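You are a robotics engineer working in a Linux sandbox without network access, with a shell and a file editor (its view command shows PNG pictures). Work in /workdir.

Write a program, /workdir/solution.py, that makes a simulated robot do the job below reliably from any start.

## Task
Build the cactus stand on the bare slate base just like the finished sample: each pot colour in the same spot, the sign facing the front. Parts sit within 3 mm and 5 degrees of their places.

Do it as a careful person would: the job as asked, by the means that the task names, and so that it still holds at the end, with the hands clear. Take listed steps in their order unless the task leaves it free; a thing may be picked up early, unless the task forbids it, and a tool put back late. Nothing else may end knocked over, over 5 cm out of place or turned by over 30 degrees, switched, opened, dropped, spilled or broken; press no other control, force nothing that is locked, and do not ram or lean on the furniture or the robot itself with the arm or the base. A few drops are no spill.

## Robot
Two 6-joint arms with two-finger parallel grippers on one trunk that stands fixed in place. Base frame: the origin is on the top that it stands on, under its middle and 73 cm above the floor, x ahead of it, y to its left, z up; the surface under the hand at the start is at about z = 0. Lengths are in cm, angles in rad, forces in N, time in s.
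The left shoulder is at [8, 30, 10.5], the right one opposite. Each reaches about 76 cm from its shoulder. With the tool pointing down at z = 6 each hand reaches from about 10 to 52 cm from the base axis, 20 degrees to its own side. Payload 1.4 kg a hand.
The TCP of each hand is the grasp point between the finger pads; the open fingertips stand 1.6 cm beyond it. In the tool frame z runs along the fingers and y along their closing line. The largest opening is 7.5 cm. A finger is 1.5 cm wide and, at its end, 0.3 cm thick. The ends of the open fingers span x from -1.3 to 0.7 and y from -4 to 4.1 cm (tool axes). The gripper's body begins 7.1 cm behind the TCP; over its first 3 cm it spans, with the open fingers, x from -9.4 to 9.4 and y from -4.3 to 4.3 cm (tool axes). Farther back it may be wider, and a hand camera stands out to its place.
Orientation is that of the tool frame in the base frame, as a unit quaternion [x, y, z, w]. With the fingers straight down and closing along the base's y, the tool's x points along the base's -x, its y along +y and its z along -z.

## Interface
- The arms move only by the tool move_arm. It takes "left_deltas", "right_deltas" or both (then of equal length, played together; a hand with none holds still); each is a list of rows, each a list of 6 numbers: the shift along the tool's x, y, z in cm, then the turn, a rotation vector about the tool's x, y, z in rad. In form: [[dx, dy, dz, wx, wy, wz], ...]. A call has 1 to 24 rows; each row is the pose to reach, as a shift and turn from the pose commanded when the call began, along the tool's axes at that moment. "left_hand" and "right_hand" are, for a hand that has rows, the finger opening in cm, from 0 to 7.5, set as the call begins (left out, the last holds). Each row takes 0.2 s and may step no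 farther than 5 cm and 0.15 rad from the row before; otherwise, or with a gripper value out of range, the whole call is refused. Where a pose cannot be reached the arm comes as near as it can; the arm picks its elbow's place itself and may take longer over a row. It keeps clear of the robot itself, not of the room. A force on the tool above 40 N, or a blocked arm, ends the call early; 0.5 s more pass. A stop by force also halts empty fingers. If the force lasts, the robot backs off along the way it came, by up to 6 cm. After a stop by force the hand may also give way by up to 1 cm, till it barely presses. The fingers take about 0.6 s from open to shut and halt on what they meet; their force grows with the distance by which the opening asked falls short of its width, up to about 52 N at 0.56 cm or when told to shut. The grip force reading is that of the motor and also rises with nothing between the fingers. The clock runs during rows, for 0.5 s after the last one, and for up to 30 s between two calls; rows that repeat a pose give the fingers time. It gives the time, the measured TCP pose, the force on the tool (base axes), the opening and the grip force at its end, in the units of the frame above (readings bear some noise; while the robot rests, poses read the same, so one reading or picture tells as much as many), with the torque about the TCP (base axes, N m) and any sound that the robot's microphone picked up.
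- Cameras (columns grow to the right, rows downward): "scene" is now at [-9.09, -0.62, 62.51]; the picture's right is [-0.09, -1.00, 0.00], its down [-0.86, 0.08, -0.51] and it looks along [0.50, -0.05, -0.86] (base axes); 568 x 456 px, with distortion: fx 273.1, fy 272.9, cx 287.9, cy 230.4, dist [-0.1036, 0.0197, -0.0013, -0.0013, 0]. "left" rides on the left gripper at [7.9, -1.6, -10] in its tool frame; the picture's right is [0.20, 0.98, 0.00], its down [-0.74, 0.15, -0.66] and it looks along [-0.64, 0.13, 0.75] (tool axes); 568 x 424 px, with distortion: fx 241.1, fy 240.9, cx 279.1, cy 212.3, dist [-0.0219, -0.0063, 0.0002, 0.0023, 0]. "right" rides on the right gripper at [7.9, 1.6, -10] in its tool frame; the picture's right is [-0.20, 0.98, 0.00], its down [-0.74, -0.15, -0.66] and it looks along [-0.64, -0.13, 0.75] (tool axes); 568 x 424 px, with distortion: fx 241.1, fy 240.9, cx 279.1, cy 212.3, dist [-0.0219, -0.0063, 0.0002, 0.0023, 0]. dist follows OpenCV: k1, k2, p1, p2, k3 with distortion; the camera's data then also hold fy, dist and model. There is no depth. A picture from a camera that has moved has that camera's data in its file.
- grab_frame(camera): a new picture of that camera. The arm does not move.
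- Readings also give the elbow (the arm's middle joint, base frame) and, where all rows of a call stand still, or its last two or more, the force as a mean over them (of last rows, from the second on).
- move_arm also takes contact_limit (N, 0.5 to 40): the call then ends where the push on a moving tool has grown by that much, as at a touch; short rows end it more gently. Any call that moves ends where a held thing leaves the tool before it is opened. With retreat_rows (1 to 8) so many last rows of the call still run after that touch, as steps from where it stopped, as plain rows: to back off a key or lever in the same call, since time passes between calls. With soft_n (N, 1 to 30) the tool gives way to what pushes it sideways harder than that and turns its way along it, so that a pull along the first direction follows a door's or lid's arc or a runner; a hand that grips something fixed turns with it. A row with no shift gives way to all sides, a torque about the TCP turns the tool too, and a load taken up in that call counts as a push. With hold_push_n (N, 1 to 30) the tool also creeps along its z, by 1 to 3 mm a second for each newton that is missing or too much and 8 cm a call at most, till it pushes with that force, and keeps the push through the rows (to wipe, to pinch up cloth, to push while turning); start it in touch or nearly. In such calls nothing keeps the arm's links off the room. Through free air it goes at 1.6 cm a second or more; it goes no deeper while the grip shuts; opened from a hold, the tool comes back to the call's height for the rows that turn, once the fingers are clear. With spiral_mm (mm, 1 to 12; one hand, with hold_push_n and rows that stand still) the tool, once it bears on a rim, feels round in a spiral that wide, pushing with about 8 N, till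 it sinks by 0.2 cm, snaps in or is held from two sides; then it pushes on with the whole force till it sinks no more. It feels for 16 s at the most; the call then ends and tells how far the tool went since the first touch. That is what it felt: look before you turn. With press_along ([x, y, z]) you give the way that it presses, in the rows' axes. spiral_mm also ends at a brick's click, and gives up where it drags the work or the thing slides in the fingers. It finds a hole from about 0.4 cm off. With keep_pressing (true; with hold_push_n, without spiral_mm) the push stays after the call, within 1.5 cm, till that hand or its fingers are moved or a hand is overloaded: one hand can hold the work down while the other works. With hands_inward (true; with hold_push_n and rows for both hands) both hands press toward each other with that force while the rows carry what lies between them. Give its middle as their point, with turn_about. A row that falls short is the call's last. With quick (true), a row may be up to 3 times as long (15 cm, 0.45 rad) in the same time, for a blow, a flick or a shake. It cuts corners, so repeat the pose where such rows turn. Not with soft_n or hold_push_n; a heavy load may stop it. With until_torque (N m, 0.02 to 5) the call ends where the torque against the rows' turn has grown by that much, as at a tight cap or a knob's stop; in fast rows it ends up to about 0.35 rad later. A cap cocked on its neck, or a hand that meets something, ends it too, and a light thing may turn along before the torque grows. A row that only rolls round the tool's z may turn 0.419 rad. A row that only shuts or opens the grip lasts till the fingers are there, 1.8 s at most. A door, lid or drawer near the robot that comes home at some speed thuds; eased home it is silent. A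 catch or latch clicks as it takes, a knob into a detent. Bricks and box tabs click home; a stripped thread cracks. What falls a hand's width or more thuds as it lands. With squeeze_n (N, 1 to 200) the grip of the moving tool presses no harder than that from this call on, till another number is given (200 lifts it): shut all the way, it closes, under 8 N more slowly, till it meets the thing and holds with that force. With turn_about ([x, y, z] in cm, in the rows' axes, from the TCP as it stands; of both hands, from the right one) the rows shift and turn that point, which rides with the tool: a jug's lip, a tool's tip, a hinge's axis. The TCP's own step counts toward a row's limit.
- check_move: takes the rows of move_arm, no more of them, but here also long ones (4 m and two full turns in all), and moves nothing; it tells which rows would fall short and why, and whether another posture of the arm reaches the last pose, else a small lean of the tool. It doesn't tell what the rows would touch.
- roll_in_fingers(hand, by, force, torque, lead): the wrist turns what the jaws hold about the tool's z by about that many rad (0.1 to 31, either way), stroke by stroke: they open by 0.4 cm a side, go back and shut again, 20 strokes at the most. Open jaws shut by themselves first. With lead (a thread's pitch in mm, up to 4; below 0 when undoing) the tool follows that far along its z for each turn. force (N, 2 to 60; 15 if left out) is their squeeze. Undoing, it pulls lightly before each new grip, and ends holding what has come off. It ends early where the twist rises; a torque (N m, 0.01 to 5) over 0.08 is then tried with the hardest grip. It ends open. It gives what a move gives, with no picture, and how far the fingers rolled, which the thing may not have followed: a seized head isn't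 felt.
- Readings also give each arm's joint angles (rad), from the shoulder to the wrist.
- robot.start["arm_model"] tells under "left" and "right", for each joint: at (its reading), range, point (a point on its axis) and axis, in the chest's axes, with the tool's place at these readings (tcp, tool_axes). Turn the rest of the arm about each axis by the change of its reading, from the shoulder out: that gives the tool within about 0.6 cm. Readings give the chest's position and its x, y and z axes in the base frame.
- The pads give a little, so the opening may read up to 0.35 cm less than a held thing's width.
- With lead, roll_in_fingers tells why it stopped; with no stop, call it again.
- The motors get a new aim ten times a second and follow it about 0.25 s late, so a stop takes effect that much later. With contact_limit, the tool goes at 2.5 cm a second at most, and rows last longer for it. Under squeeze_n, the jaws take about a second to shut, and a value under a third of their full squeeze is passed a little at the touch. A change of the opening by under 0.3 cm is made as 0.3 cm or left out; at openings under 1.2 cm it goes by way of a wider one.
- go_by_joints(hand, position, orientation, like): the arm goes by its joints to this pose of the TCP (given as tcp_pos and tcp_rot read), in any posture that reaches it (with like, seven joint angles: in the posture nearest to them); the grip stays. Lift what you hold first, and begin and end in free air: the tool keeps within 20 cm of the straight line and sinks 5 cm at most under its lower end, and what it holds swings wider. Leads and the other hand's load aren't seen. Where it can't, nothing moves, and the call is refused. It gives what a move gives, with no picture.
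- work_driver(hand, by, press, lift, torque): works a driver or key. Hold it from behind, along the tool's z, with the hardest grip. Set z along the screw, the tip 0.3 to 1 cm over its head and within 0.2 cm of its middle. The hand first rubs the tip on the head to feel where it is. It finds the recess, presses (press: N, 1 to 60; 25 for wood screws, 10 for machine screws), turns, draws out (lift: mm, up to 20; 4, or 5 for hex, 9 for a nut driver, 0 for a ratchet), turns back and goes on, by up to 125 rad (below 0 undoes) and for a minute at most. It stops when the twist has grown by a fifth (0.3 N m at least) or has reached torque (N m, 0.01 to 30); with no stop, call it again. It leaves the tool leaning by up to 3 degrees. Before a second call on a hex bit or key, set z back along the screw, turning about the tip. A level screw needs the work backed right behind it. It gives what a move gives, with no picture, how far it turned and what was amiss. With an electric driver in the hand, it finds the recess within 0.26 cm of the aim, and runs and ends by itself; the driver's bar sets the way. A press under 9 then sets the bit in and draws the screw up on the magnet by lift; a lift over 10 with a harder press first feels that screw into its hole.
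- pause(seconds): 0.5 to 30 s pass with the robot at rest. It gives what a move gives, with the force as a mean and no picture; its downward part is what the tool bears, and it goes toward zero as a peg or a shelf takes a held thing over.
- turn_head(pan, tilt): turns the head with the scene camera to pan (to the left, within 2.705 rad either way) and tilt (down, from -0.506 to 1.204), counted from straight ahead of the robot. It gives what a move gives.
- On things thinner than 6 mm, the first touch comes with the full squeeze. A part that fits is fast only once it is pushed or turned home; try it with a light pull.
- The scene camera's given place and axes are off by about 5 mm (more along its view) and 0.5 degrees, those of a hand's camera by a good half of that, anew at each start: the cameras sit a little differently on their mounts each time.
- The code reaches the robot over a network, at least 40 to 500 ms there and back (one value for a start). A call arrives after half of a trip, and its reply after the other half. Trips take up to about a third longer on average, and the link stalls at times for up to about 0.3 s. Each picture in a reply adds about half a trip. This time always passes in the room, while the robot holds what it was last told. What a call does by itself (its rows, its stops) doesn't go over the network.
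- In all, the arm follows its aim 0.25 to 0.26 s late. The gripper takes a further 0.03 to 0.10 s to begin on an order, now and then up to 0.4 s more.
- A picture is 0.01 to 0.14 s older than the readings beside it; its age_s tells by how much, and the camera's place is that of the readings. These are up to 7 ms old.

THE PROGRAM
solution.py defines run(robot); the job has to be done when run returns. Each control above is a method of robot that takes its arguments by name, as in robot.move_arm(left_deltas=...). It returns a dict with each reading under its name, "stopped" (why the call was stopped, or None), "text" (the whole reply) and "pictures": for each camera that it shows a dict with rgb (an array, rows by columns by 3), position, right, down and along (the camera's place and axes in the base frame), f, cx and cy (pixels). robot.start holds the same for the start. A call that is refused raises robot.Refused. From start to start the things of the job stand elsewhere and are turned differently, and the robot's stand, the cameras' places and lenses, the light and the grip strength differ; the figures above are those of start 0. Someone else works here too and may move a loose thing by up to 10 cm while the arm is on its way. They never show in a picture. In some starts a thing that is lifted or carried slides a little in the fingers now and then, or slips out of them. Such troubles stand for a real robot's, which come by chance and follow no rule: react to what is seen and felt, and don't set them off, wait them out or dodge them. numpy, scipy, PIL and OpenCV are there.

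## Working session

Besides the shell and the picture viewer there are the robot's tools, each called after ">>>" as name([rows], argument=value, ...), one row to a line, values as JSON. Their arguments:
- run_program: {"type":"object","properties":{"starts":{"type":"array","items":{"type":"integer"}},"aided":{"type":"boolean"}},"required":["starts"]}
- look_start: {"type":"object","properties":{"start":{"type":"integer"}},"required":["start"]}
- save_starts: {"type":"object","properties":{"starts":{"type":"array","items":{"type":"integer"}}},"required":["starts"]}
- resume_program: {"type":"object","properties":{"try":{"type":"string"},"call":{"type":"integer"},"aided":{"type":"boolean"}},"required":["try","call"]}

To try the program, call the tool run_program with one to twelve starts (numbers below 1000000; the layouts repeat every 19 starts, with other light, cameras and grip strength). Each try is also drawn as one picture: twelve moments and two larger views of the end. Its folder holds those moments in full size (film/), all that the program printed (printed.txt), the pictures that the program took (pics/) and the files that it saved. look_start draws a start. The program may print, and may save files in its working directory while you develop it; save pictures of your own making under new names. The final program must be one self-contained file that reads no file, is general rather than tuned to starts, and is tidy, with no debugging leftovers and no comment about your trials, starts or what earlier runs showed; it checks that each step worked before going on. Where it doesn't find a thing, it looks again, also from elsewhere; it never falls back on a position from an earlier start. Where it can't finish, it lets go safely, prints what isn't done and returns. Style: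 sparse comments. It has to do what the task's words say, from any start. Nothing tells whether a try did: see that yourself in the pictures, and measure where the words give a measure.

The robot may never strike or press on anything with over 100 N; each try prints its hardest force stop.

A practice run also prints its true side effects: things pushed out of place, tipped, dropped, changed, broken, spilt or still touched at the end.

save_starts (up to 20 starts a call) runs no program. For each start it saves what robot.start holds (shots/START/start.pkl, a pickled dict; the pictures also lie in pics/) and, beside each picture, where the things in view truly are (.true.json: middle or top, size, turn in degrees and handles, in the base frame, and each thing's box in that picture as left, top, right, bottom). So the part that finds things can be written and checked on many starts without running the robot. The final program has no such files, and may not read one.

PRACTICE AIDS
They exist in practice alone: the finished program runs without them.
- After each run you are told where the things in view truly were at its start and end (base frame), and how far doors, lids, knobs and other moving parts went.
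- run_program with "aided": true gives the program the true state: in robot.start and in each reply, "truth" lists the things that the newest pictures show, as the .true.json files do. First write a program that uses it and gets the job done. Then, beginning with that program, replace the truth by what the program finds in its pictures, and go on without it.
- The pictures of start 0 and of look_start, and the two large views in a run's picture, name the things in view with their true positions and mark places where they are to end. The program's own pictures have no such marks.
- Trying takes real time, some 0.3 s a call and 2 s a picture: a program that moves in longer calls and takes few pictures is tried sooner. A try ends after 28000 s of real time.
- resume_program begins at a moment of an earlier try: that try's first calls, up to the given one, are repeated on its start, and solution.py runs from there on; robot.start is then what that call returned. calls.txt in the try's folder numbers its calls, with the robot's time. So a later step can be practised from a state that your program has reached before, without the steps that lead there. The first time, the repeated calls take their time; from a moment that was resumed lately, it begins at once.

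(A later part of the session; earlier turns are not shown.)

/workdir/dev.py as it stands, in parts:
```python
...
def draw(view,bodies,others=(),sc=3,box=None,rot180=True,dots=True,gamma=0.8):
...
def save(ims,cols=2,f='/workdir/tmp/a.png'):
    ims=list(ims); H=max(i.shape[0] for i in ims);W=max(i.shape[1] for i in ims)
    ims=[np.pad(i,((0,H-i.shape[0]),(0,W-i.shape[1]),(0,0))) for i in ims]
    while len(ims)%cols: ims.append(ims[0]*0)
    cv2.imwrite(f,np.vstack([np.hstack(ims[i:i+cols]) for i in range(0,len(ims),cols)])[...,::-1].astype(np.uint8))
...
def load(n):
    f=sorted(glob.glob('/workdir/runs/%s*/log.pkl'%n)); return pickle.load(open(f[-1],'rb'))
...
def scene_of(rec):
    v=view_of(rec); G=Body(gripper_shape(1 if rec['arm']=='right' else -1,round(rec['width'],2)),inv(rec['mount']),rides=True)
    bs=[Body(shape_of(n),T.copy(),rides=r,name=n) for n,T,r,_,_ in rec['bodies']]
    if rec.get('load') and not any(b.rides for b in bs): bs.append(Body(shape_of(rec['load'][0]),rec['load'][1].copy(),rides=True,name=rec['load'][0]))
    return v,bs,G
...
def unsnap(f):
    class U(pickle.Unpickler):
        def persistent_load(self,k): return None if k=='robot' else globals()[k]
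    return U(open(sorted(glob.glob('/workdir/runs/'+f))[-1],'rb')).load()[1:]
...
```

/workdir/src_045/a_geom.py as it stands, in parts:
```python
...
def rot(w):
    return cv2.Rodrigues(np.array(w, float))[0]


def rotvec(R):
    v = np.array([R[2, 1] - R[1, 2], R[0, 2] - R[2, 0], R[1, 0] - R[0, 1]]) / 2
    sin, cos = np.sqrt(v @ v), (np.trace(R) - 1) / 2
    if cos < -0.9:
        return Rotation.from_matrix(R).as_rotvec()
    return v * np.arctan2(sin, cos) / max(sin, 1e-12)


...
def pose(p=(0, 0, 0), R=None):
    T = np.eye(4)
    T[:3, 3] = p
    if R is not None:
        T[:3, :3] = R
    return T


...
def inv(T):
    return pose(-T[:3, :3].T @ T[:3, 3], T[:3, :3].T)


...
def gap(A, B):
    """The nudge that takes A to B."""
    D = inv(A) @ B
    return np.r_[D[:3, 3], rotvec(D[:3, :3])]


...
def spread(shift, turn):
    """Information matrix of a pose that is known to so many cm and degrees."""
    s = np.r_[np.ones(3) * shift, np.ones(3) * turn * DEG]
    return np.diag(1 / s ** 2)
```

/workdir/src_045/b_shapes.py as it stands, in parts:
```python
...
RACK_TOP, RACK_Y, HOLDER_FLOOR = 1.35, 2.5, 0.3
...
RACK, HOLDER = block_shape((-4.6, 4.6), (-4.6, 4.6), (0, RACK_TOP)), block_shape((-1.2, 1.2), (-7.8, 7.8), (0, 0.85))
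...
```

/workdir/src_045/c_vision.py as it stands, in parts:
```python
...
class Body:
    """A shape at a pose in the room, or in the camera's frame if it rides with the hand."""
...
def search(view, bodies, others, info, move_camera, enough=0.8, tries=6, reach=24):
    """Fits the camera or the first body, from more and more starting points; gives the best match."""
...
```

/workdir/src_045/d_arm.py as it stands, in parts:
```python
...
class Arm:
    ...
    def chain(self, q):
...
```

View /workdir/tmp/a.png

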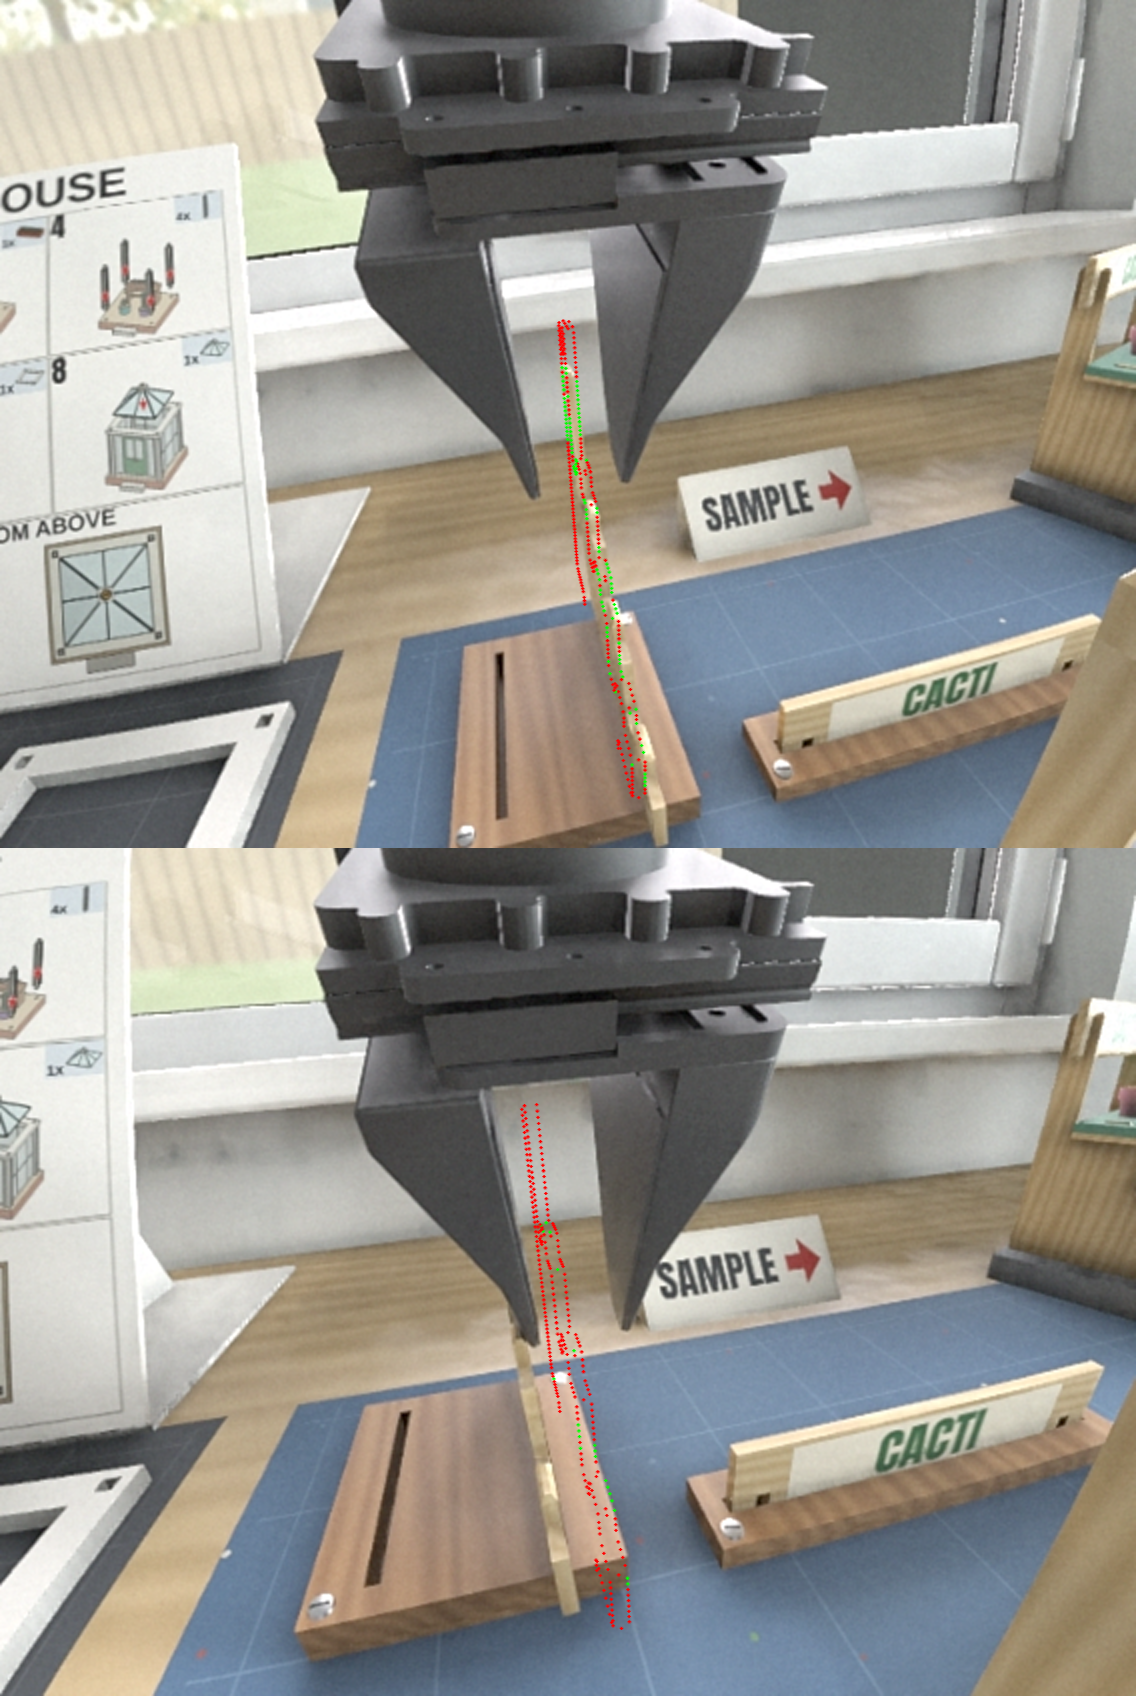

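```bash
cd /workdir && cat > t83.py <<'E'
from dev import *
L=pickle.load(open('runs/046_start237/log.pkl','rb'))
print(L[67].keys())
ims=[]
for i in (67,68):
    v,bs,G=scene_of(L[i]); p=bs[0]; dd=np.array(L[67]['kw']['d'])/[1,1,1,57,57,57]
    if i==67: before=p.T@inv(pose(dd[:3],rot(dd[3:])))
    p.T=before
    rack=Body(RACK,before@pose((0,RACK_Y,-RACK_TOP)))
    ims.append(draw(v,[p,rack],[G],sc=2)); print(v.T[:3,3])
save(ims,1)
E
python t83.py; grep -n "" runs/046_start237/calls.txt | sed -n 156,168p | cut -c1-260; grep -n "def picture" -A 22 src/d_arm.py;  grep -n "def travel" -A 40 src/*.py | cut -c1-160
```

```text
dict_keys(['tag', 'kw', 'arm', 'q', 'aim', 'tool', 'mount', 'width', 'play', 'errors', 'force', 'torque', 'motor', 'rgb', 'cam', 'bodies', 'load'])
[30.151  7.309 18.081]
[31.622  6.615 13.645]
156:156 227.4 s check_move
157:157 228.7 s move_arm
158:158 228.9 s grab_frame
159:159 230.3 s check_move
160:160 235.8 s move_arm
161:161 236.6 s check_move
162:162 242.1 s move_arm
163:163 242.3 s grab_frame
164:164 242.9 s check_move
165:165 244.4 s move_arm
166:166 244.6 s grab_frame
167:167 245.6 s check_move
168:168 251.1 s move_arm
233:    def picture(self):
234-        view = View(self.robot.grab_frame(camera=self.name)["pictures"][self.name])
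235-        view.T = self.tool @ self.mount
236-        return view
237-
238-    def fingers(self):
239-        return Body(gripper_shape(self.side, round(self.width, 2)), inv(self.mount), rides=True)
240-
241-    def as_body(self):
242-        """The hand and forearm where they are now, as something to keep clear of and to see past."""
243-        T = self.tool
244-        S = copy.copy(gripper_shape(self.side, round(self.width, 2)))
245-        balls = arm_points(self, self.q, self.width, None)
246-        balls = balls[(balls[:, 3] > 1) | (np.arange(len(balls)) % 7 == 0)]
247-        P = apply(inv(T), balls[:, :3])
248-        S.blocks = np.c_[P, P, np.maximum(balls[:, 3], 1.0) + 2.5]
249-        S.radius = np.linalg.norm(P - S.centre, axis=1).max() + 6.5
250-        return Body(S, T)
src/h_bench.py:29:    def travel(self, arm, goal, margin=1.5, opening=None, alone=True):
src/h_bench.py-30-        """Goes to joint angles around everything known; if alone, the other arm is parked first."""
src/h_bench.py-31-        if alone:
src/h_bench.py-32-            self.park(self.other(arm))
src/h_bench.py-33-        load = arm.load and (arm.load.shape, arm.mount @ arm.load.T)
src/h_bench.py-34-        bodies = self.obstacles() + [self.other(arm).as_body()]
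src/h_bench.py-35-        corners = route(arm, arm.q, goal, bodies, max(arm.width, opening or 0), load, margin)
src/h_bench.py-36-        if corners is None:
src/h_bench.py-37-            raise Blocked(f"no free way for the {arm.name} hand")
src/h_bench.py-38-        arm.follow(resample(arm, corners, *((2.5, 0.09) if load else (3.5, 0.11))), opening)
src/h_bench.py-39-
src/h_bench.py-40-    def vantages(self, arm, subjects, spans, leans, shift):
src/h_bench.py-41-        """Joint angles at which the camera will see the subjects once the other hand has shifted, the best first."""
src/h_bench.py-42-        partner = self.other(arm).as_body()
src/h_bench.py-43-        sunk, later = (Body(partner.shape, shifted(partner.T, way)) for way in (-2.5 * EZ, shift))
src/h_bench.py-44-        fingers = Body(gripper_shape(arm.side, 7.5), inv(arm.mount), rides=True)
src/h_bench.py-45-        scene = list(dict.fromkeys([fingers, later, *subjects, *self.things.values()]))
src/h_bench.py-46-        centre = np.mean([apply(b.T, b.shape.centre) for b in subjects], 0)
src/h_bench.py-47-        away, view, found = centre - arm.points[0], copy.copy(arm.lens), []
src/h_bench.py-48-        for turn, lean, span in itertools.product(range(-120, 121, 20), leans, spans):
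src/h_bench.py-49-            axes = tool_axes(np.arctan2(away[1], away[0]) + turn * DEG, lean * DEG)
src/h_bench.py-50-            q, off = arm.solve(looking_at(arm, centre, axes, span, 16 * DEG), margin=0.08)
src/h_bench.py-51-            if off > 3 or clearance(arm, q, self.obstacles(), 7.5, floor=3) < 2.5 or \
src/h_bench.py-52-                    distance(arm_points(arm, q, 7.5, None), [partner, sunk, later]) < 3.5:
src/h_bench.py-53-                continue
src/h_bench.py-54-            view.T, cost = arm.tool_at(q) @ arm.mount, 0.002 * np.abs(q - arm.q).max()
src/h_bench.py-55-            for b in subjects:
src/h_bench.py-56-                e = outline(view, b, scene, 0.5)
src/h_bench.py-57-                J, weight = edge_slopes(view, b, e)[0], np.minimum(e["size"] / 3, 1.5) / (1 + 4 * (e["kind"] == CREASE))
src/h_bench.py-58-                known = spread(1, 10) if b.info is None else b.info
src/h_bench.py-59-                left = np.diag(np.linalg.inv(J.T @ (J * weight[:, None]) + known))
src/h_bench.py-60-                cost += np.sqrt(left[:3].sum() + 16 * left[3:].sum() * (b.shape is not POT))
src/h_bench.py-61-                if b.info is not None:
src/h_bench.py-62-                    cost += 0.15 * (1 - len(J) / max(len(outline(view, b, [b])["P"]), 1))
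src/h_bench.py-63-            found.append((cost, q))
src/h_bench.py-64-        return [q for _, q in sorted(found, key=lambda f: f[0])]
src/h_bench.py-65-
src/h_bench.py-66-    def turn_to(self, arm, subjects, spans, tried, leans=(15, 30, 45), shift=(0, 0, 0)):
src/h_bench.py-67-        """Takes the camera to a view of the subjects that isn't among those tried; false if there is none."""
src/h_bench.py-68-        fresh = (q for q in self.vantages(arm, subjects, spans, leans, shift)
src/h_bench.py-69-                 if all(a is not arm or np.abs(q - old).max() > 0.25 for a, old in tried))
```

View /workdir/tmp/a.png

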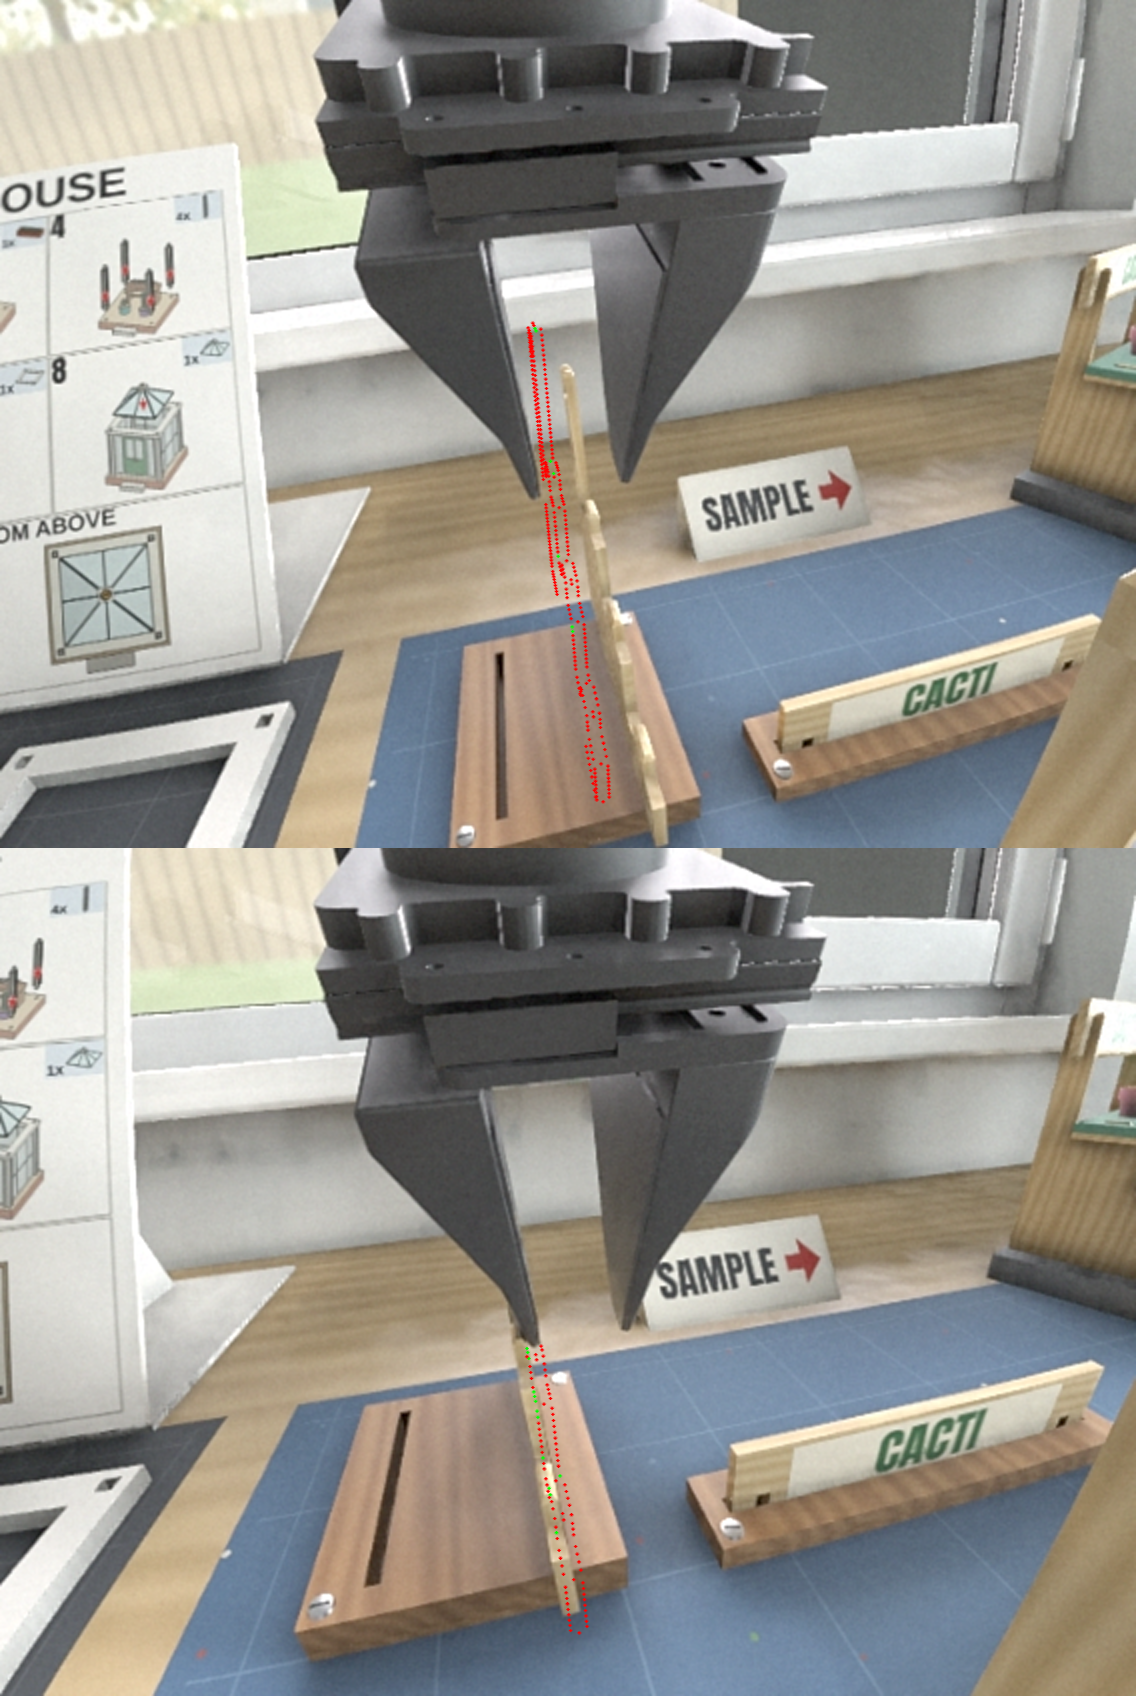

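```bash
cd /workdir && sed -n 1,232p src/d_arm.py; ls runs/046_start237/ runs/046_start237/pics | head -30; cat src/g_note.py
```

```text
# ---------------------------------------------------------------- an arm

JOINTS = [0, 1, 3, 4, 5, 6]
FRICTION = np.array([0.007, 0.017, 0.015, 0.011, 0.012, 0.011])
SCATTER = np.array([0.0025, 0.003, 0.004, 0.003, 0.0025, 0.0025])
STIFFNESS = np.array([8000, 8000, 8000, 1000, 1000, 1000])
PLAY = np.array([0.18, 0.05, 0.02, 0.02, 0.1, 0.065]) * DEG
# What the motors don't read: joint offsets, sag under gravity, the tool's seat and the foot's seat.
USUAL = np.r_[np.zeros(6), np.array([0, 0.2, -0.15, 1.6, 2.8, -1]) * DEG, 0.24, 0, -0.1, np.zeros(9)]
UNUSUAL = np.r_[np.array([1, 1, 1, 3, 3, 3, 0.01, 0.5, 0.5, 1.5, 1.5, 1]) * DEG, [0.08] * 3, [0.4 * DEG] * 3,
                0.6, 0.6, 0.08, 0.002, 0.002, 0.015]


class Trouble(Exception):
    pass


class Blocked(Trouble):
    """The hand can't be brought there that way."""


class Arm:
    def __init__(self, robot, name):
        self.robot, self.name, self.side = robot, name, 1 if name == "right" else -1
        start = robot.start
        model = start["arm_model"][name]
        chest = pose(start["chest position"], frame(*start["chest axes"]))
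        self.zero, self.limits = np.array(model["at"])[JOINTS], np.array(model["range"])[JOINTS]
        self.points = apply(chest, np.array(model["point"])[JOINTS])
        self.axes = unit(np.array(model["axis"])[JOINTS]) @ chest[:3, :3].T
        self.home = chest @ pose(model["tcp"], frame(*model["tool_axes"]))
        self.errors, self.friction, self.play = USUAL.copy(), FRICTION.copy(), np.zeros(6)
        self.read(start)
        self.mount = inv(self.told) @ View(start["pictures"][name]).told
        self.aim, self.aim_known = self.motor.copy(), False
        self.lens = View(start["pictures"][name])
        self.lens.rgb = None
        self.load = self.taken = None

    def read(self, reply):
        get = {key[len(self.name) + 1:]: value for key, value in reply.items() if key.startswith(self.name)}
        self.told = pose(get["tcp_pos"], Rotation.from_quat(get["tcp_rot"]).as_matrix())
        self.width = get["gripper_width"]
        self.force = np.array(get["contact_force"], float)  #DEBUG
        q = np.array(get["joint angles"])[JOINTS]
        T, J = self.jacobian(q)
        w = np.array([0.05, 0.05, 0.05, 1, 1, 1])
        J, e = J * w[:, None], self.miss(T, self.told) * w
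        self.motor = q + np.linalg.solve(J.T @ J + np.eye(6), J.T @ e)
        self.torque = np.array(get["wrist_torque"])  #DEBUG

    @property
    def q(self):
        """The joints' angles, which trail the motors' by their play."""
        return self.motor - PLAY * self.play

    # kinematics

    def chain(self, q):
        R, p = np.eye(3), np.zeros(3)
        axes, points = np.empty((6, 3)), np.empty((6, 3))
        for i in range(6):
            axes[i], points[i] = R @ self.axes[i], R @ self.points[i] + p
            R = R @ rot(self.axes[i] * (q[i] - self.zero[i]))
            p = points[i] - R @ self.points[i]
        return pose(p, R) @ self.home, axes, points

    def jacobian(self, q):
        T, axes, points = self.chain(q)
        return T, np.vstack([np.cross(axes, T[:3, 3] - points).T, axes.T])

    @staticmethod
    def miss(T, goal):
        return np.r_[goal[:3, 3] - T[:3, 3], rotvec(goal[:3, :3] @ T[:3, :3].T)]

    def tool_at(self, q, errors=None):
        """Where the tool truly is at these joint angles."""
        errors = self.errors if errors is None else errors
        T, axes, points = self.chain(q)
        lever = np.zeros(6)
        for mass, at, last in ((0.5, points[2], 2), (0.5, points[3], 3), (1.0, T[:3, 3] - 10 * T[:3, 2], 6)):
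            d = at - points[:last]
            lever[:last] += mass * (d[:, 0] * axes[:last, 1] - d[:, 1] * axes[:last, 0]) / 30
        T = self.chain(q + errors[:6] + errors[6:12] * lever)[0]
        return pose(errors[18:21], rot(errors[21:])) @ nudge(T, errors[12:18])

    @property
    def tool(self):
        return self.tool_at(self.q)

    def solve(self, goal, q=None, margin=0.035):
        """Joint angles that put the tool at goal, and by how much (cm) they miss it."""
        if q is None:
            away = goal[:3, 3] - 14 * goal[:3, 2] - self.points[0]
            turn = np.arctan2(away[1], away[0])
            roll = wrap(turn - np.arctan2(-goal[0, 1], goal[1, 1]))
            q = np.array([self.side * turn, 0.1, 1.7, 1.1, 1.57, self.side * roll])
        low, high = self.limits[:, 0] + margin, self.limits[:, 1] - margin
        q, w = np.clip(q, low, high), np.array([1, 1, 1, 8, 8, 8])
        for _ in range(25):
            J, e = self.jacobian(q)[1] * w[:, None], self.miss(self.tool_at(q), goal) * w
            step = np.linalg.solve(J.T @ J + 0.2 * np.eye(6), J.T @ e)
            J = J * ~((q <= low) & (step < 0) | (q >= high) & (step > 0))
            step = np.linalg.solve(J.T @ J + 0.2 * np.eye(6), J.T @ e)
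            q = np.clip(q + step * min(1, 0.4 / (np.abs(step).max() + 1e-9)), low, high)
            if np.abs(step).max() < 3e-4:
                break
        return q, np.linalg.norm(e)

    # motion

    def jump(self, q):
        T = self.chain(q)[0]
        self.read(self.robot.go_by_joints(hand=self.name, position=T[:3, 3].tolist(),
                                          orientation=Rotation.from_matrix(T[:3, :3]).as_quat().tolist(),
                                          like=np.insert(q, 2, 0.0).tolist()))
        self.aim, self.aim_known = q.copy(), True

    def send(self, aims, opening=None, check=False, **options):
        """Gives the motors these aims, a row each."""
        if not self.aim_known:
            with contextlib.suppress(self.robot.Refused):
                self.jump(self.motor)
        rows = [self.aim]
        for q in aims:
            step = gap(self.chain(rows[-1])[0], self.chain(q)[0])
            parts = 1 + int(max(np.linalg.norm(step[:3]) / 4.3, np.linalg.norm(step[3:]) / 0.125))
            rows += list(np.linspace(rows[-1], q, parts + 1)[1:])
        if opening is not None:
            options[self.name + "_hand"] = float(opening)
        for k in range(1, len(rows), 24):
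            part, origin, motor = rows[k:k + 24], self.chain(self.aim)[0], self.motor
            deltas = {self.name + "_deltas": [gap(origin, self.chain(q)[0]).tolist() for q in part]}
            if check and "would fall short" in self.robot.check_move(**deltas)["text"]:
                note("SHORT", self, text=self.robot.last["text"][:200], first=part[0], last=part[-1])  #DEBUG
                raise Blocked(f"the {self.name} arm would fall short")
            reply = self.robot.move_arm(**deltas, **options)
            self.read(reply)
            for q in part[:-1] + [None]:
                moved = self.motor if q is None else np.clip(motor, q - self.friction, q + self.friction)
                self.play, motor = np.clip(self.play + (moved - motor) / PLAY, -1, 1), moved
            self.aim = part[-1].copy()
            if reply["stopped"] or "out of reach" in reply["text"] or np.abs(self.aim - self.motor).max() > 0.25:
                note("STOP", self, text=str(reply["stopped"]) + str([l for l in reply["text"].split("\n") if "reach" in l]), lag=self.aim - self.motor)  #DEBUG
                self.aim, self.aim_known = self.motor.copy(), False
                raise Trouble(f"the {self.name} arm stopped: {reply['stopped'] or 'it fell short'}")

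    def follow(self, path, opening=None):
        """Takes the joints along a path, leading each by its play and friction."""
        at, motor, aims = self.q, self.motor, []
        for q in path:
            way = np.sign(q - at) * (np.abs(q - at) > 0.0015)
            at, motor = np.where(way, q, at), np.where(way, q + way * PLAY, motor)
            aims.append(np.clip(motor + way * self.friction, self.limits[:, 0] + 0.008, self.limits[:, 1] - 0.008))
        self.send(aims, opening, check=True)

    def line(self, goal, start=None, q=None, pace=1.5):
        """Joint path that takes the tool straight to goal and eases in; None if it is out of reach."""
        start, q = self.tool if start is None else start, self.q if q is None else q
        d = gap(start, goal)
        n = 2 + int(max(np.linalg.norm(d[:3]), np.linalg.norm(d[3:]) * 20) / pace)
        path = []
        for s in 1 - (1 - np.arange(1, n + 1) / n) ** 1.5:
            q, off = self.solve(nudge(start, s * d), q)
            if off > 0.25:
                return None
            path.append(q)
        return path

    def glide(self, goal, pace=1.5, opening=None):
        path = self.line(goal, pace=pace)
        if path is None:
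            raise Blocked(f"the {self.name} hand can't reach there")
        self.follow(path, opening)

    def error(self, goal, where):
        """The shift and turn that would bring the tool to goal, at the pose where and along its axes."""
        return gap(where, goal @ inv(self.tool) @ where)

    def correct(self, error, where, tolerance):
        """One small step, by those joints that do more good than their jerks do harm."""
        _, axes, points = self.chain(self.q)
        R = where[:3, :3]
        J = np.hstack([np.cross(axes, where[:3, 3] - points) @ R, axes @ R]).T / tolerance[:, None]
        e, noise = error / tolerance, (J ** 2).sum(0) * SCATTER ** 2
        best = (np.inf, None)
        for used in itertools.product((False, True), repeat=6):
            used, step = np.array(used), np.zeros(6)
            if used.any():
                A = J[:, used]
                step[used] = np.linalg.solve(A.T @ A + 2500 * np.eye(used.sum()), A.T @ e)
                free = np.clip(self.q + step, self.limits[:, 0] + 0.02, self.limits[:, 1] - 0.02) - self.q
                step = np.where(used, free, 0)
                best = min(best, (((e - J @ step) ** 2).sum() + noise[used].sum(), step), key=lambda b: b[0])
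        self.step(best[1])

    def step(self, step):
        way, before = np.sign(step), self.motor
        idle = np.clip(0.6 * (self.aim - self.motor), -self.friction / 2, self.friction / 2)
        step = step + PLAY * (way - self.play) * np.abs(way)
        self.send([before + np.where(way, step + way * self.friction, idle)])
        lag = (self.aim - self.motor) * way
        learn = np.where((self.motor - before) * way > 0.0015, 0.15, 0.5) * np.abs(way)
        self.friction = np.clip(self.friction + learn * (lag - self.friction), 0.6 * FRICTION, 1.6 * FRICTION)
        STEPS.append((self.name, step, self.motor - before, self.aim - before, idle))  #DEBUG

    def settle(self, goal, where, tolerance, steps=8):
        """Brings the tool to goal within tolerance (cm and degrees, at the pose where)."""
        tolerance = np.array(tolerance, float) * [1, 1, 1, DEG, DEG, DEG]
        for k in range(steps + 1):
            error = self.error(goal, where)
            size = np.abs(error / tolerance).max()
            if size < 1 + 0.08 * k or k == steps:
                note("settle", self, k=k, e=error * [1, 1, 1, 57, 57, 57])  #DEBUG
                return size
            self.correct(error, where, tolerance)

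    def levers(self, point):
        """How far a point that rides with the tool rises for a radian of each joint."""
        _, axes, points = self.chain(self.q)
        return np.cross(axes, point - points)[:, 2]

    def bearing(self, point, force):
        """What the motors' aims must add to press that point straight down with a force."""
        levers = self.levers(point)
        return -levers * force / STIFFNESS - np.sign(levers[1]) * self.friction * np.eye(6)[1]

    def grip(self, opening, **options):
        self.send([self.motor] * (3 if opening else 8), opening, **options)

runs/046_start237/:
calls.txt
film
film.png
log.pkl
log.txt
pics
printed.txt
snap_089_panel_1.pkl
snap_115_hover.pkl
snap_158_panel_-1.pkl
snap_166_trouble.pkl
snap_193_hover.pkl
snap_219_board_0.pkl
snap_237_hover.pkl
snap_271_board_1.pkl
snap_294_hover.pkl
snap_313_board_2.pkl
snap_342_hover.pkl
snap_355_pot_2_1.pkl
snap_381_hover.pkl
snap_402_pot_2_-1.pkl
snap_427_hover.pkl
snap_451_pot_1_1.pkl
snap_473_hover.pkl
snap_498_pot_1_-1.pkl
snap_521_hover.pkl
snap_542_pot_0_1.pkl
snap_564_hover.pkl
snap_584_pot_0_-1.pkl


#DEBUG>
import pickle, time
np.set_printoptions(precision=2, suppress=True, linewidth=200)
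LOG = []; STEPS = []; OUT = open('log.txt', 'w')
def note(tag, arm=None, view=None, bodies=(), **kw):
    rec = dict(tag=tag, kw=kw, arm=arm and arm.name)
    if arm is not None:
        rec.update(q=arm.q.copy(), aim=arm.aim.copy(), tool=arm.tool, mount=arm.mount.copy(), width=arm.width, play=arm.play.copy(), errors=arm.errors.copy(), force=arm.force, torque=arm.torque, motor=arm.motor.copy())
    if view is not None:
        rec.update(rgb=view.rgb.astype(np.uint8), cam=(view.f, view.c, view.dist, view.told, view.T.copy()),
                   bodies=[(b.name, b.T.copy(), b.rides, b.seen, b.shown) for b in bodies], load=arm and arm.load and (arm.load.name, arm.load.T.copy()))
    LOG.append(rec)
    def f(v):
        try: return np.array2string(np.asarray(v, float).round(2), separator=',').replace(' ', '')
        except Exception: return str(v)
    print(len(LOG) - 1, tag, arm.name[0] if arm else '', *[f'{k}={f(v)}' for k, v in kw.items()], file=OUT, flush=True)
def dump():
    pickle.dump(LOG, open('log.pkl', 'wb')); pickle.dump(STEPS, open('steps.pkl', 'wb'))
#<DEBUG
```

```bash
cd /workdir && sed -n 61,200p dev.py | cut -c1-200; cat x_dev.py e10.py
```

```text
    if verbose: print('n',len(r.fun),'mad',np.median(np.abs(r.fun)).round(3),' '.join(f'{k}={par[k]:.3f}({s:.3f})' for k,s in zip(keys,sd)))
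    return par
def tcp_of(r,h): return pose(r[h+'_tcp_pos'],Rotation.from_quat(r[h+'_tcp_rot']).as_matrix())
def mount(h):
    s=1 if h=='right' else -1
    return pose([7.9,1.64*s,-10.05],Rotation.from_matrix(np.array([[-.203*s,.979,0],[-.7395,-.153*s,-.656],[-.642,-.133*s,.755]]).T).as_matrix())
def view_of(rec):
    v=View.__new__(View); v.rgb=rec['rgb'].astype(np.float32); v.h,v.w=v.rgb.shape[:2]; v.f,v.c,v.dist,v.told,T=rec['cam']; v.T=T.copy(); return v
def load(n):
    f=sorted(glob.glob('/workdir/runs/%s*/log.pkl'%n)); return pickle.load(open(f[-1],'rb'))
def up(rec,s=1):
    im=rec['rgb'][::-1,::-1] if rec['arm'] else rec['rgb']
    return cv2.resize(np.ascontiguousarray(im),None,fx=s,fy=s,interpolation=cv2.INTER_AREA if s<1 else cv2.INTER_CUBIC)
def shape_of(n):
    for k,s in (('base',BASE),('panels',PAIR),('panel',PANEL),('board',BOARD),('sign',SIGN)):
        if n.startswith(k): return s
    return POT
def scene_of(rec):
    v=view_of(rec); G=Body(gripper_shape(1 if rec['arm']=='right' else -1,round(rec['width'],2)),inv(rec['mount']),rides=True)
    bs=[Body(shape_of(n),T.copy(),rides=r,name=n) for n,T,r,_,_ in rec['bodies']]
    if rec.get('load') and not any(b.rides for b in bs): bs.append(Body(shape_of(rec['load'][0]),rec['load'][1].copy(),rides=True,name=rec['load'][0]))
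    return v,bs,G
def show(L,idx,sc=2,cols=2,box='auto',dots=True):
    ims=[]
    for i in idx:
        v,bs,G=scene_of(L[i]); im=draw(v,bs,[G],sc=sc,box=box,dots=dots); cv2.putText(im,str(i),(5,20),0,.7,(255,255,0),2); ims.append(im)
    save(ims,cols)
def show(L,idx,sc=2,cols=2,box='auto',dots=True):
    ims=[]
    for i in idx:
        v,bs,G=scene_of(L[i]); im=draw(v,bs,[G],sc=sc,box=box,dots=dots); cv2.putText(im,str(i),(5,20),0,.7,(255,255,0),2); ims.append(im)
    H=max(i.shape[0] for i in ims); rows=[np.hstack([np.pad(m,((0,H-m.shape[0]),(0,4),(0,0))) for m in ims[k:k+cols]]) for k in range(0,len(ims),cols)]
    W=max(r.shape[1] for r in rows); im=np.vstack([np.pad(r,((0,0),(0,W-r.shape[1]),(0,0))) for r in rows]); s=min(1,1700/W,1400/im.shape[0])
    cv2.imwrite('/workdir/tmp/a.png',cv2.resize(im,None,fx=s,fy=s,interpolation=cv2.INTER_AREA)[...,::-1])
def unsnap(f):
    class U(pickle.Unpickler):
        def persistent_load(self,k): return None if k=='robot' else globals()[k]
    return U(open(sorted(glob.glob('/workdir/runs/'+f))[-1],'rb')).load()[1:]
def pots(L,idx,cols=4,half=200,sc=4):
    ims=[]
    for i in idx:
        v,bs,G=scene_of(L[i]); b=[x for x in bs if x.shape is POT][0]
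        c=v.pixels(apply(b.in_camera(v),[(0,0,1.5)]))[0]; im=draw(v,[b],[G]+[x for x in bs if x is not b],sc=sc,rot180=False)
        x,y=(c*sc).astype(int); im=np.pad(im,((half,half),(half,half),(0,0)))[y:y+2*half,x:x+2*half][::-1,::-1].copy(); cv2.putText(im,str(i),(5,20),0,.7,(255,255,0),2); ims.append(im)
    save(ims,cols)


WALL = {}; T0 = time.time()
class Counted:
    def __init__(self, robot, n=0): self._r, self.n = robot, n
    def __getattr__(self, k):
        v = getattr(self._r, k)
        if k in ('start', 'Refused') or not callable(v): return v
        def call(**kw):
            self.n += 1
            t = time.time(); out = v(**kw); w = WALL.setdefault(k, [0, 0]); w[0] += 1; w[1] += time.time() - t
            self.last = out
            return out
        return call

NAMED = ('BASE', 'PANEL', 'BOARD', 'SIGN', 'POT', 'SAMPLE', 'RACK', 'HOLDER', 'POSTER', 'NEIGHBOURS', 'PAIR')
def snapshot(job, tag, **extra):
    class P(pickle.Pickler):
        def persistent_id(self, o):
            if o is job.robot: return 'robot'
            for k in NAMED:
                if k in globals() and o is globals()[k]: return k
            if isinstance(o, type) and globals().get(o.__name__) is o: return o.__name__
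    with open('snap_%03d_%s.pkl' % (job.robot.n, tag), 'wb') as f: P(f).dump((job.robot.n, job, extra))
    note('snapshot %d %s' % (job.robot.n, tag))

def restore(robot):
    import base64, io, zlib
    R = Counted(robot)
    class U(pickle.Unpickler):
        def persistent_load(self, k): return R if k == 'robot' else globals()[k]
    R.n, job, extra = U(io.BytesIO(zlib.decompress(base64.b64decode(STATE)))).load()
    return job, extra

def timing(): print('wall %d cpu %d' % (time.time() - T0, time.process_time()), {k: (n, round(t)) for k, (n, t) in WALL.items()})


def run(robot):
    B, ex = restore(robot) if STATE else (Job(Counted(robot)), {})
    try:
        try:
            if not STATE: B.prepare()
            if 'P' in ex: ex['P'].run()
            B.build()
        except (Trouble, robot.Refused) as e:
            print('Giving up:', e)
        B.finish()
    finally:
        dump(); timing()
```

```bash
cd /workdir && cat > t84.py <<'E'
from dev import *
from multiprocessing import Pool
def one(d):
    L=pickle.load(open(d+'/log.pkl','rb'))
    job,_=unsnap(d[5:]+'/snap_*panel_1.pkl')
    arms={a.name:a for a in (job.arms.values() if isinstance(job.arms,dict) else job.arms)}
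    D={'left':[],'right':[]}
    for i,r in enumerate(L):
        if 'cam' in r and r['arm'] and not r['tag'].startswith(('survey',)):
            a=arms[r['arm']]; D[r['arm']].append((i,r,inv(a.chain(r['motor'])[0])@r['cam'][3]))
    out=[]; alls=[]
    for n,X in D.items():
        g=np.array([gap(X[0][2],x[2]) for x in X]); g=g-np.median(g,0)
        for (i,r,_),e in zip(X,g):
            s,t=np.linalg.norm(e[:3]),np.linalg.norm(e[3:])*57; alls.append((s,t))
            if s>0.25 or t>0.7: out.append('%s %d %s %s shift %.2f turn %.2f lag %s'%(d[5:],i,r['tag'],n[0],s,t,(r['aim']-r['motor']).round(3)))
    return out,alls
if __name__=='__main__':
    A=[]
    with Pool(2) as p:
        for o,a in p.map(one,sorted(glob.glob('runs/04[56]_start*'))):
            A+=a
            for l in o: print(l)
    print(np.percentile(A,[50,90,99,99.9],axis=0))
E
python t84.py 2>&1 | tail -40
```

```text
046_start237 4 calibrate l shift 0.26 turn 0.76 lag [-0.002  0.012  0.007 -0.034 -0.006 -0.007]
046_start237 67 part panel 12 r shift 0.32 turn 1.19 lag [-0.003 -0.032  0.019 -0.046  0.012  0.006]
046_start238 44 aside r shift 0.30 turn 0.57 lag [ 0.007  0.019  0.005  0.011 -0.019 -0.023]
046_start238 49 aside r shift 0.31 turn 0.63 lag [ 0.007  0.019  0.005  0.011 -0.019 -0.023]
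046_start238 54 aside r shift 0.35 turn 0.69 lag [ 0.007  0.019  0.005  0.011 -0.019 -0.023]
046_start238 62 aside r shift 0.40 turn 0.79 lag [ 0.007  0.019  0.005  0.011 -0.019 -0.023]
046_start239 2 calibrate l shift 0.27 turn 0.67 lag [ 0.     0.015  0.01  -0.031  0.01  -0.011]
046_start239 5 calibrate l shift 0.41 turn 0.92 lag [-0.007 -0.015  0.005 -0.023 -0.017 -0.015]
046_start239 6 calibrate l shift 0.27 turn 0.33 lag [ 0.01  -0.019 -0.004  0.019  0.015 -0.014]
046_start239 7 calibrate l shift 0.19 turn 0.73 lag [ 0.005  0.014 -0.005 -0.019  0.024  0.016]
046_start239 136 load l shift 0.25 turn 0.81 lag [-0.006 -0.041  0.018 -0.027 -0.004 -0.013]
046_start239 137 stand l shift 0.25 turn 0.81 lag [-0.006 -0.041  0.018 -0.027 -0.004 -0.013]
046_start239 185 part pot 4 l shift 0.17 turn 0.71 lag [ 0.001  0.066 -0.099  0.064 -0.003 -0.011]
046_start239 242 aside l shift 0.27 turn 0.49 lag [ 0.007  0.023 -0.009 -0.004 -0.021 -0.016]
046_start239 247 aside l shift 0.35 turn 0.56 lag [ 0.007  0.023 -0.009 -0.004 -0.021 -0.016]
046_start239 253 aside l shift 0.37 turn 0.59 lag [ 0.007  0.023 -0.009 -0.004 -0.021 -0.016]
046_start239 349 part pot 8 l shift 0.36 turn 1.11 lag [-0.004 -0.028  0.008 -0.031 -0.003 -0.002]
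046_start239 11 calibrate r shift 0.21 turn 0.99 lag [ 0.004 -0.003  0.014  0.008  0.028  0.018]
046_start239 16 calibrate r shift 0.31 turn 0.90 lag [-0.004 -0.005 -0.002  0.009 -0.026 -0.022]
046_start239 24 inspect pot 7 r shift 0.27 turn 0.68 lag [-0.004  0.013  0.016 -0.035  0.006  0.006]
046_start239 25 inspect pot 9 r shift 0.27 turn 0.68 lag [-0.004  0.013  0.016 -0.035  0.006  0.006]
046_start239 53 aside r shift 0.27 turn 0.51 lag [ 0.011  0.013  0.006 -0.003 -0.02  -0.013]
046_start239 60 aside r shift 0.33 turn 0.62 lag [ 0.011  0.013  0.006 -0.003 -0.02  -0.013]
046_start239 66 part panel 11 r shift 0.27 turn 0.37 lag [ 0.001  0.    -0.021 -0.004  0.019  0.015]
046_start239 162 load r shift 0.20 turn 0.77 lag [-0.002 -0.025  0.015  0.008 -0.016 -0.021]
046_start239 163 stand r shift 0.20 turn 0.77 lag [-0.002 -0.025  0.015  0.008 -0.016 -0.021]
046_start239 379 part sign r shift 0.28 turn 0.70 lag [-0.004  0.003  0.014 -0.032 -0.001 -0.001]
046_start240 7 calibrate l shift 0.12 turn 0.82 lag [ 0.004  0.011  0.012 -0.026  0.013 -0.001]
046_start240 10 calibrate r shift 0.15 turn 0.72 lag [ 0.01  -0.02   0.021 -0.025 -0.022  0.025]
046_start240 11 calibrate r shift 0.22 turn 0.74 lag [-0.003 -0.003  0.012 -0.029  0.011  0.004]
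046_start240 20 inspect pot 4 r shift 0.18 turn 1.01 lag [ 0.008  0.02   0.012 -0.004  0.025  0.025]
046_start240 21 inspect pot 5 r shift 0.18 turn 1.01 lag [ 0.008  0.02   0.012 -0.004  0.025  0.025]
046_start240 53 aside r shift 0.29 turn 0.52 lag [ 0.009  0.005  0.011  0.    -0.02  -0.014]
046_start240 60 aside r shift 0.31 turn 0.59 lag [ 0.009  0.005  0.011  0.    -0.02  -0.014]
046_start240 66 part panel 11 r shift 0.41 turn 1.46 lag [-0.004 -0.032  0.007 -0.026  0.005  0.009]
046_start240 67 part panel 11 r shift 0.25 turn 1.00 lag [-0.007 -0.042  0.027 -0.033  0.015 -0.009]
[[0.073 0.183]
 [0.173 0.504]
 [0.304 0.794]
 [0.425 1.127]]
```

```bash
cd /workdir && cat > t85.py <<'E'
from dev import *
L=pickle.load(open('runs/046_start237/log.pkl','rb'))
job,_=unsnap('046_start237/snap_158*')
ims=[]
for i in (67,68):
    v,bs,G=scene_of(L[i]); T0=v.T.copy()
    P=job.things['panel 12']; S=job.things['sign']
    best=None
    rng=np.random.default_rng(0)
    s=search(v,[P,S],[G],spread(.7,4),True,.8,25,40)
    print(i,s,gap(T0,v.T)*[1,1,1,57,57,57], 'world',(v.T[:3,3]-T0[:3,3]),rotvec(v.T[:3,:3]@T0[:3,:3].T)*57, L[i]['q'],L[i]['aim']-L[i]['motor'])
    ims.append(draw(v,[P,S],[G],sc=1.5))
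    a=[a for a in (job.arms.values() if isinstance(job.arms,dict) else job.arms) if a.name=='right'][0]
    print(a.chain(L[i]['q'])[1].round(2))
save(ims,2)
E
python t85.py; ls runs/046_start237/pics | head; grep -n "^16[1-3]" runs/046_start237/calls.txt
```

```text
67 0.8241563055062167 [0.803 2.404 0.255 2.123 1.706 2.685] world [1.317 0.462 2.131] [3.449 1.547 0.579] [0.816 0.76  0.767 1.252 1.872 0.807] [-0.003 -0.032  0.019 -0.046  0.012  0.006]
[[ 0.    0.    1.  ]
 [-0.73  0.69  0.  ]
 [-0.73  0.69 -0.  ]
 [-0.73  0.69 -0.  ]
 [-0.64 -0.68 -0.35]
 [ 0.45  0.04 -0.89]]
68 0.7572254335260116 [ 0.07   1.437  1.012  7.719 -0.948 -0.773] world [ 1.473 -0.281  0.92 ] [ 0.397  7.805 -0.001] [0.782 0.716 1.016 1.026 1.878 0.798] [-0.006 -0.039  0.029 -0.031  0.002 -0.002]
[[ 0.    0.    1.  ]
 [-0.7   0.71  0.  ]
 [-0.7   0.71  0.  ]
 [-0.7   0.71  0.  ]
 [-0.66 -0.65 -0.37]
 [ 0.47  0.04 -0.88]]
000_left.json
000_left.png
000_right.json
000_right.png
000_scene.json
000_scene.png
010_scene.json
010_scene.png
016_left.json
016_left.png
161:161 236.6 s check_move
162:162 242.1 s move_arm
163:163 242.3 s grab_frame
```

```bash
cd /workdir && cat runs/046_start237/pics/163_right.json | tr -d ' \n'; echo; ls runs/046_start237/pics | wc -l; ls runs/046_start237/pics | grep -E "^16"; grep -n "^class View" -A 16 src/c_vision.py src/a_geom.py | cut -c1-150; grep -n "def resample" -A 16 src/e_room.py
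```

```text
386
160_right.json
160_right.png
src/c_vision.py:9:class View:
src/c_vision.py-10-    def __init__(self, pic):
src/c_vision.py-11-        self.rgb = np.ascontiguousarray(pic["rgb"][..., :3]).astype(np.float32)
src/c_vision.py-12-        self.h, self.w = self.rgb.shape[:2]
src/c_vision.py-13-        self.f = np.array([pic["f"], pic.get("fy", pic["f"])], float)
src/c_vision.py-14-        self.c = np.array([pic["cx"], pic["cy"]], float)
src/c_vision.py-15-        self.dist = np.array(pic.get("dist", np.zeros(5)), float)
src/c_vision.py-16-        self.told = pose(pic["position"], frame(pic["right"], pic["down"], pic["along"]))
src/c_vision.py-17-        self.T = self.told.copy()
src/c_vision.py-18-
src/c_vision.py-19-    def pixels(self, Q):
src/c_vision.py-20-        """Pixels of points in the camera's frame; far off the picture if they are behind it."""
src/c_vision.py-21-        z = np.maximum(Q[..., 2], 1e-3)
src/c_vision.py-22-        x, y = Q[..., 0] / z, Q[..., 1] / z
src/c_vision.py-23-        k1, k2, p1, p2, k3 = self.dist
src/c_vision.py-24-        r = np.minimum(x * x + y * y, 3.0)
src/c_vision.py-25-        g = 1 + r * (k1 + r * (k2 + r * k3))
76:def resample(arm, corners, step, turn):
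77-    """Joint path through corners in steps of about so many cm or rad, slow at both ends."""
78-    path = np.vstack([corners[:1]] + [np.linspace(a, b, 9)[1:] for a, b in zip(corners, corners[1:])])
79-    poses = [arm.chain(q)[0] for q in path]
80-    gaps = np.array([gap(a, b) for a, b in zip(poses, poses[1:])])
81-    length = np.maximum(np.linalg.norm(gaps[:, :3], axis=1) / step, np.linalg.norm(gaps[:, 3:], axis=1) / turn)
82-    length = np.r_[0, np.cumsum(length + 1e-6)]
83-    n = int(length[-1]) + 3
84-    pace = np.minimum(1, np.minimum(np.arange(1, n + 1) / 2, np.arange(n, 0, -1) / 3))
85-    at = np.cumsum(pace) / pace.sum() * length[-1]
86-    return np.array([np.interp(at, length, path[:, j]) for j in range(6)]).T
87-
88-
89-def route(arm, start, goal, bodies, opening, load, margin):
90-    """Corners of a joint path from start to goal that keeps the margin, over the top if need be."""
91-    def room(q):
92-        return clearance(arm, q, bodies, opening, load)cat: runs/046_start237/pics/163_right.json: No such file or directory
```

```bash
cd /workdir && cat runs/046_start237/pics/160_right.json | tr -d ' \n'; echo; ls runs/046_start237/pics | grep -E "^1[456]" | tr '\n' ' '; sed -n 150,170p runs/046_start237/calls.txt; head -3 runs/046_start237/calls.txt
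```

```text
{"position":[34.71,-31.75,15.62],"right":[-0.9865,-0.1294,0.101],"down":[0.0893,0.0936,0.9916],"along":[-0.1378,0.9871,-0.0808],"f":241.1,"cx":279.1,"cy":212.3,"fy":240.9,"dist":[-0.0219,-0.0063,0.0002,0.0023,0],"model":"radial","age_s":0.13}
142_left.json 142_left.png 143_right.json 143_right.png 148_left.json 148_left.png 149_right.json 149_right.png 159_left.json 159_left.png 160_right.json 160_right.png 150 218.2 s check_move
151 219.5 s move_arm
152 220.2 s check_move
153 225.7 s move_arm
154 225.9 s check_move
155 227.2 s move_arm
156 227.4 s check_move
157 228.7 s move_arm
158 228.9 s grab_frame
159 230.3 s check_move
160 235.8 s move_arm
161 236.6 s check_move
162 242.1 s move_arm
163 242.3 s grab_frame
164 242.9 s check_move
165 244.4 s move_arm
166 244.6 s grab_frame
167 245.6 s check_move
168 251.1 s move_arm
169 251.3 s check_move
170 252.4 s move_arm
1 0.9 s go_by_joints
2 1.1 s check_move
3 4.6 s move_arm
```

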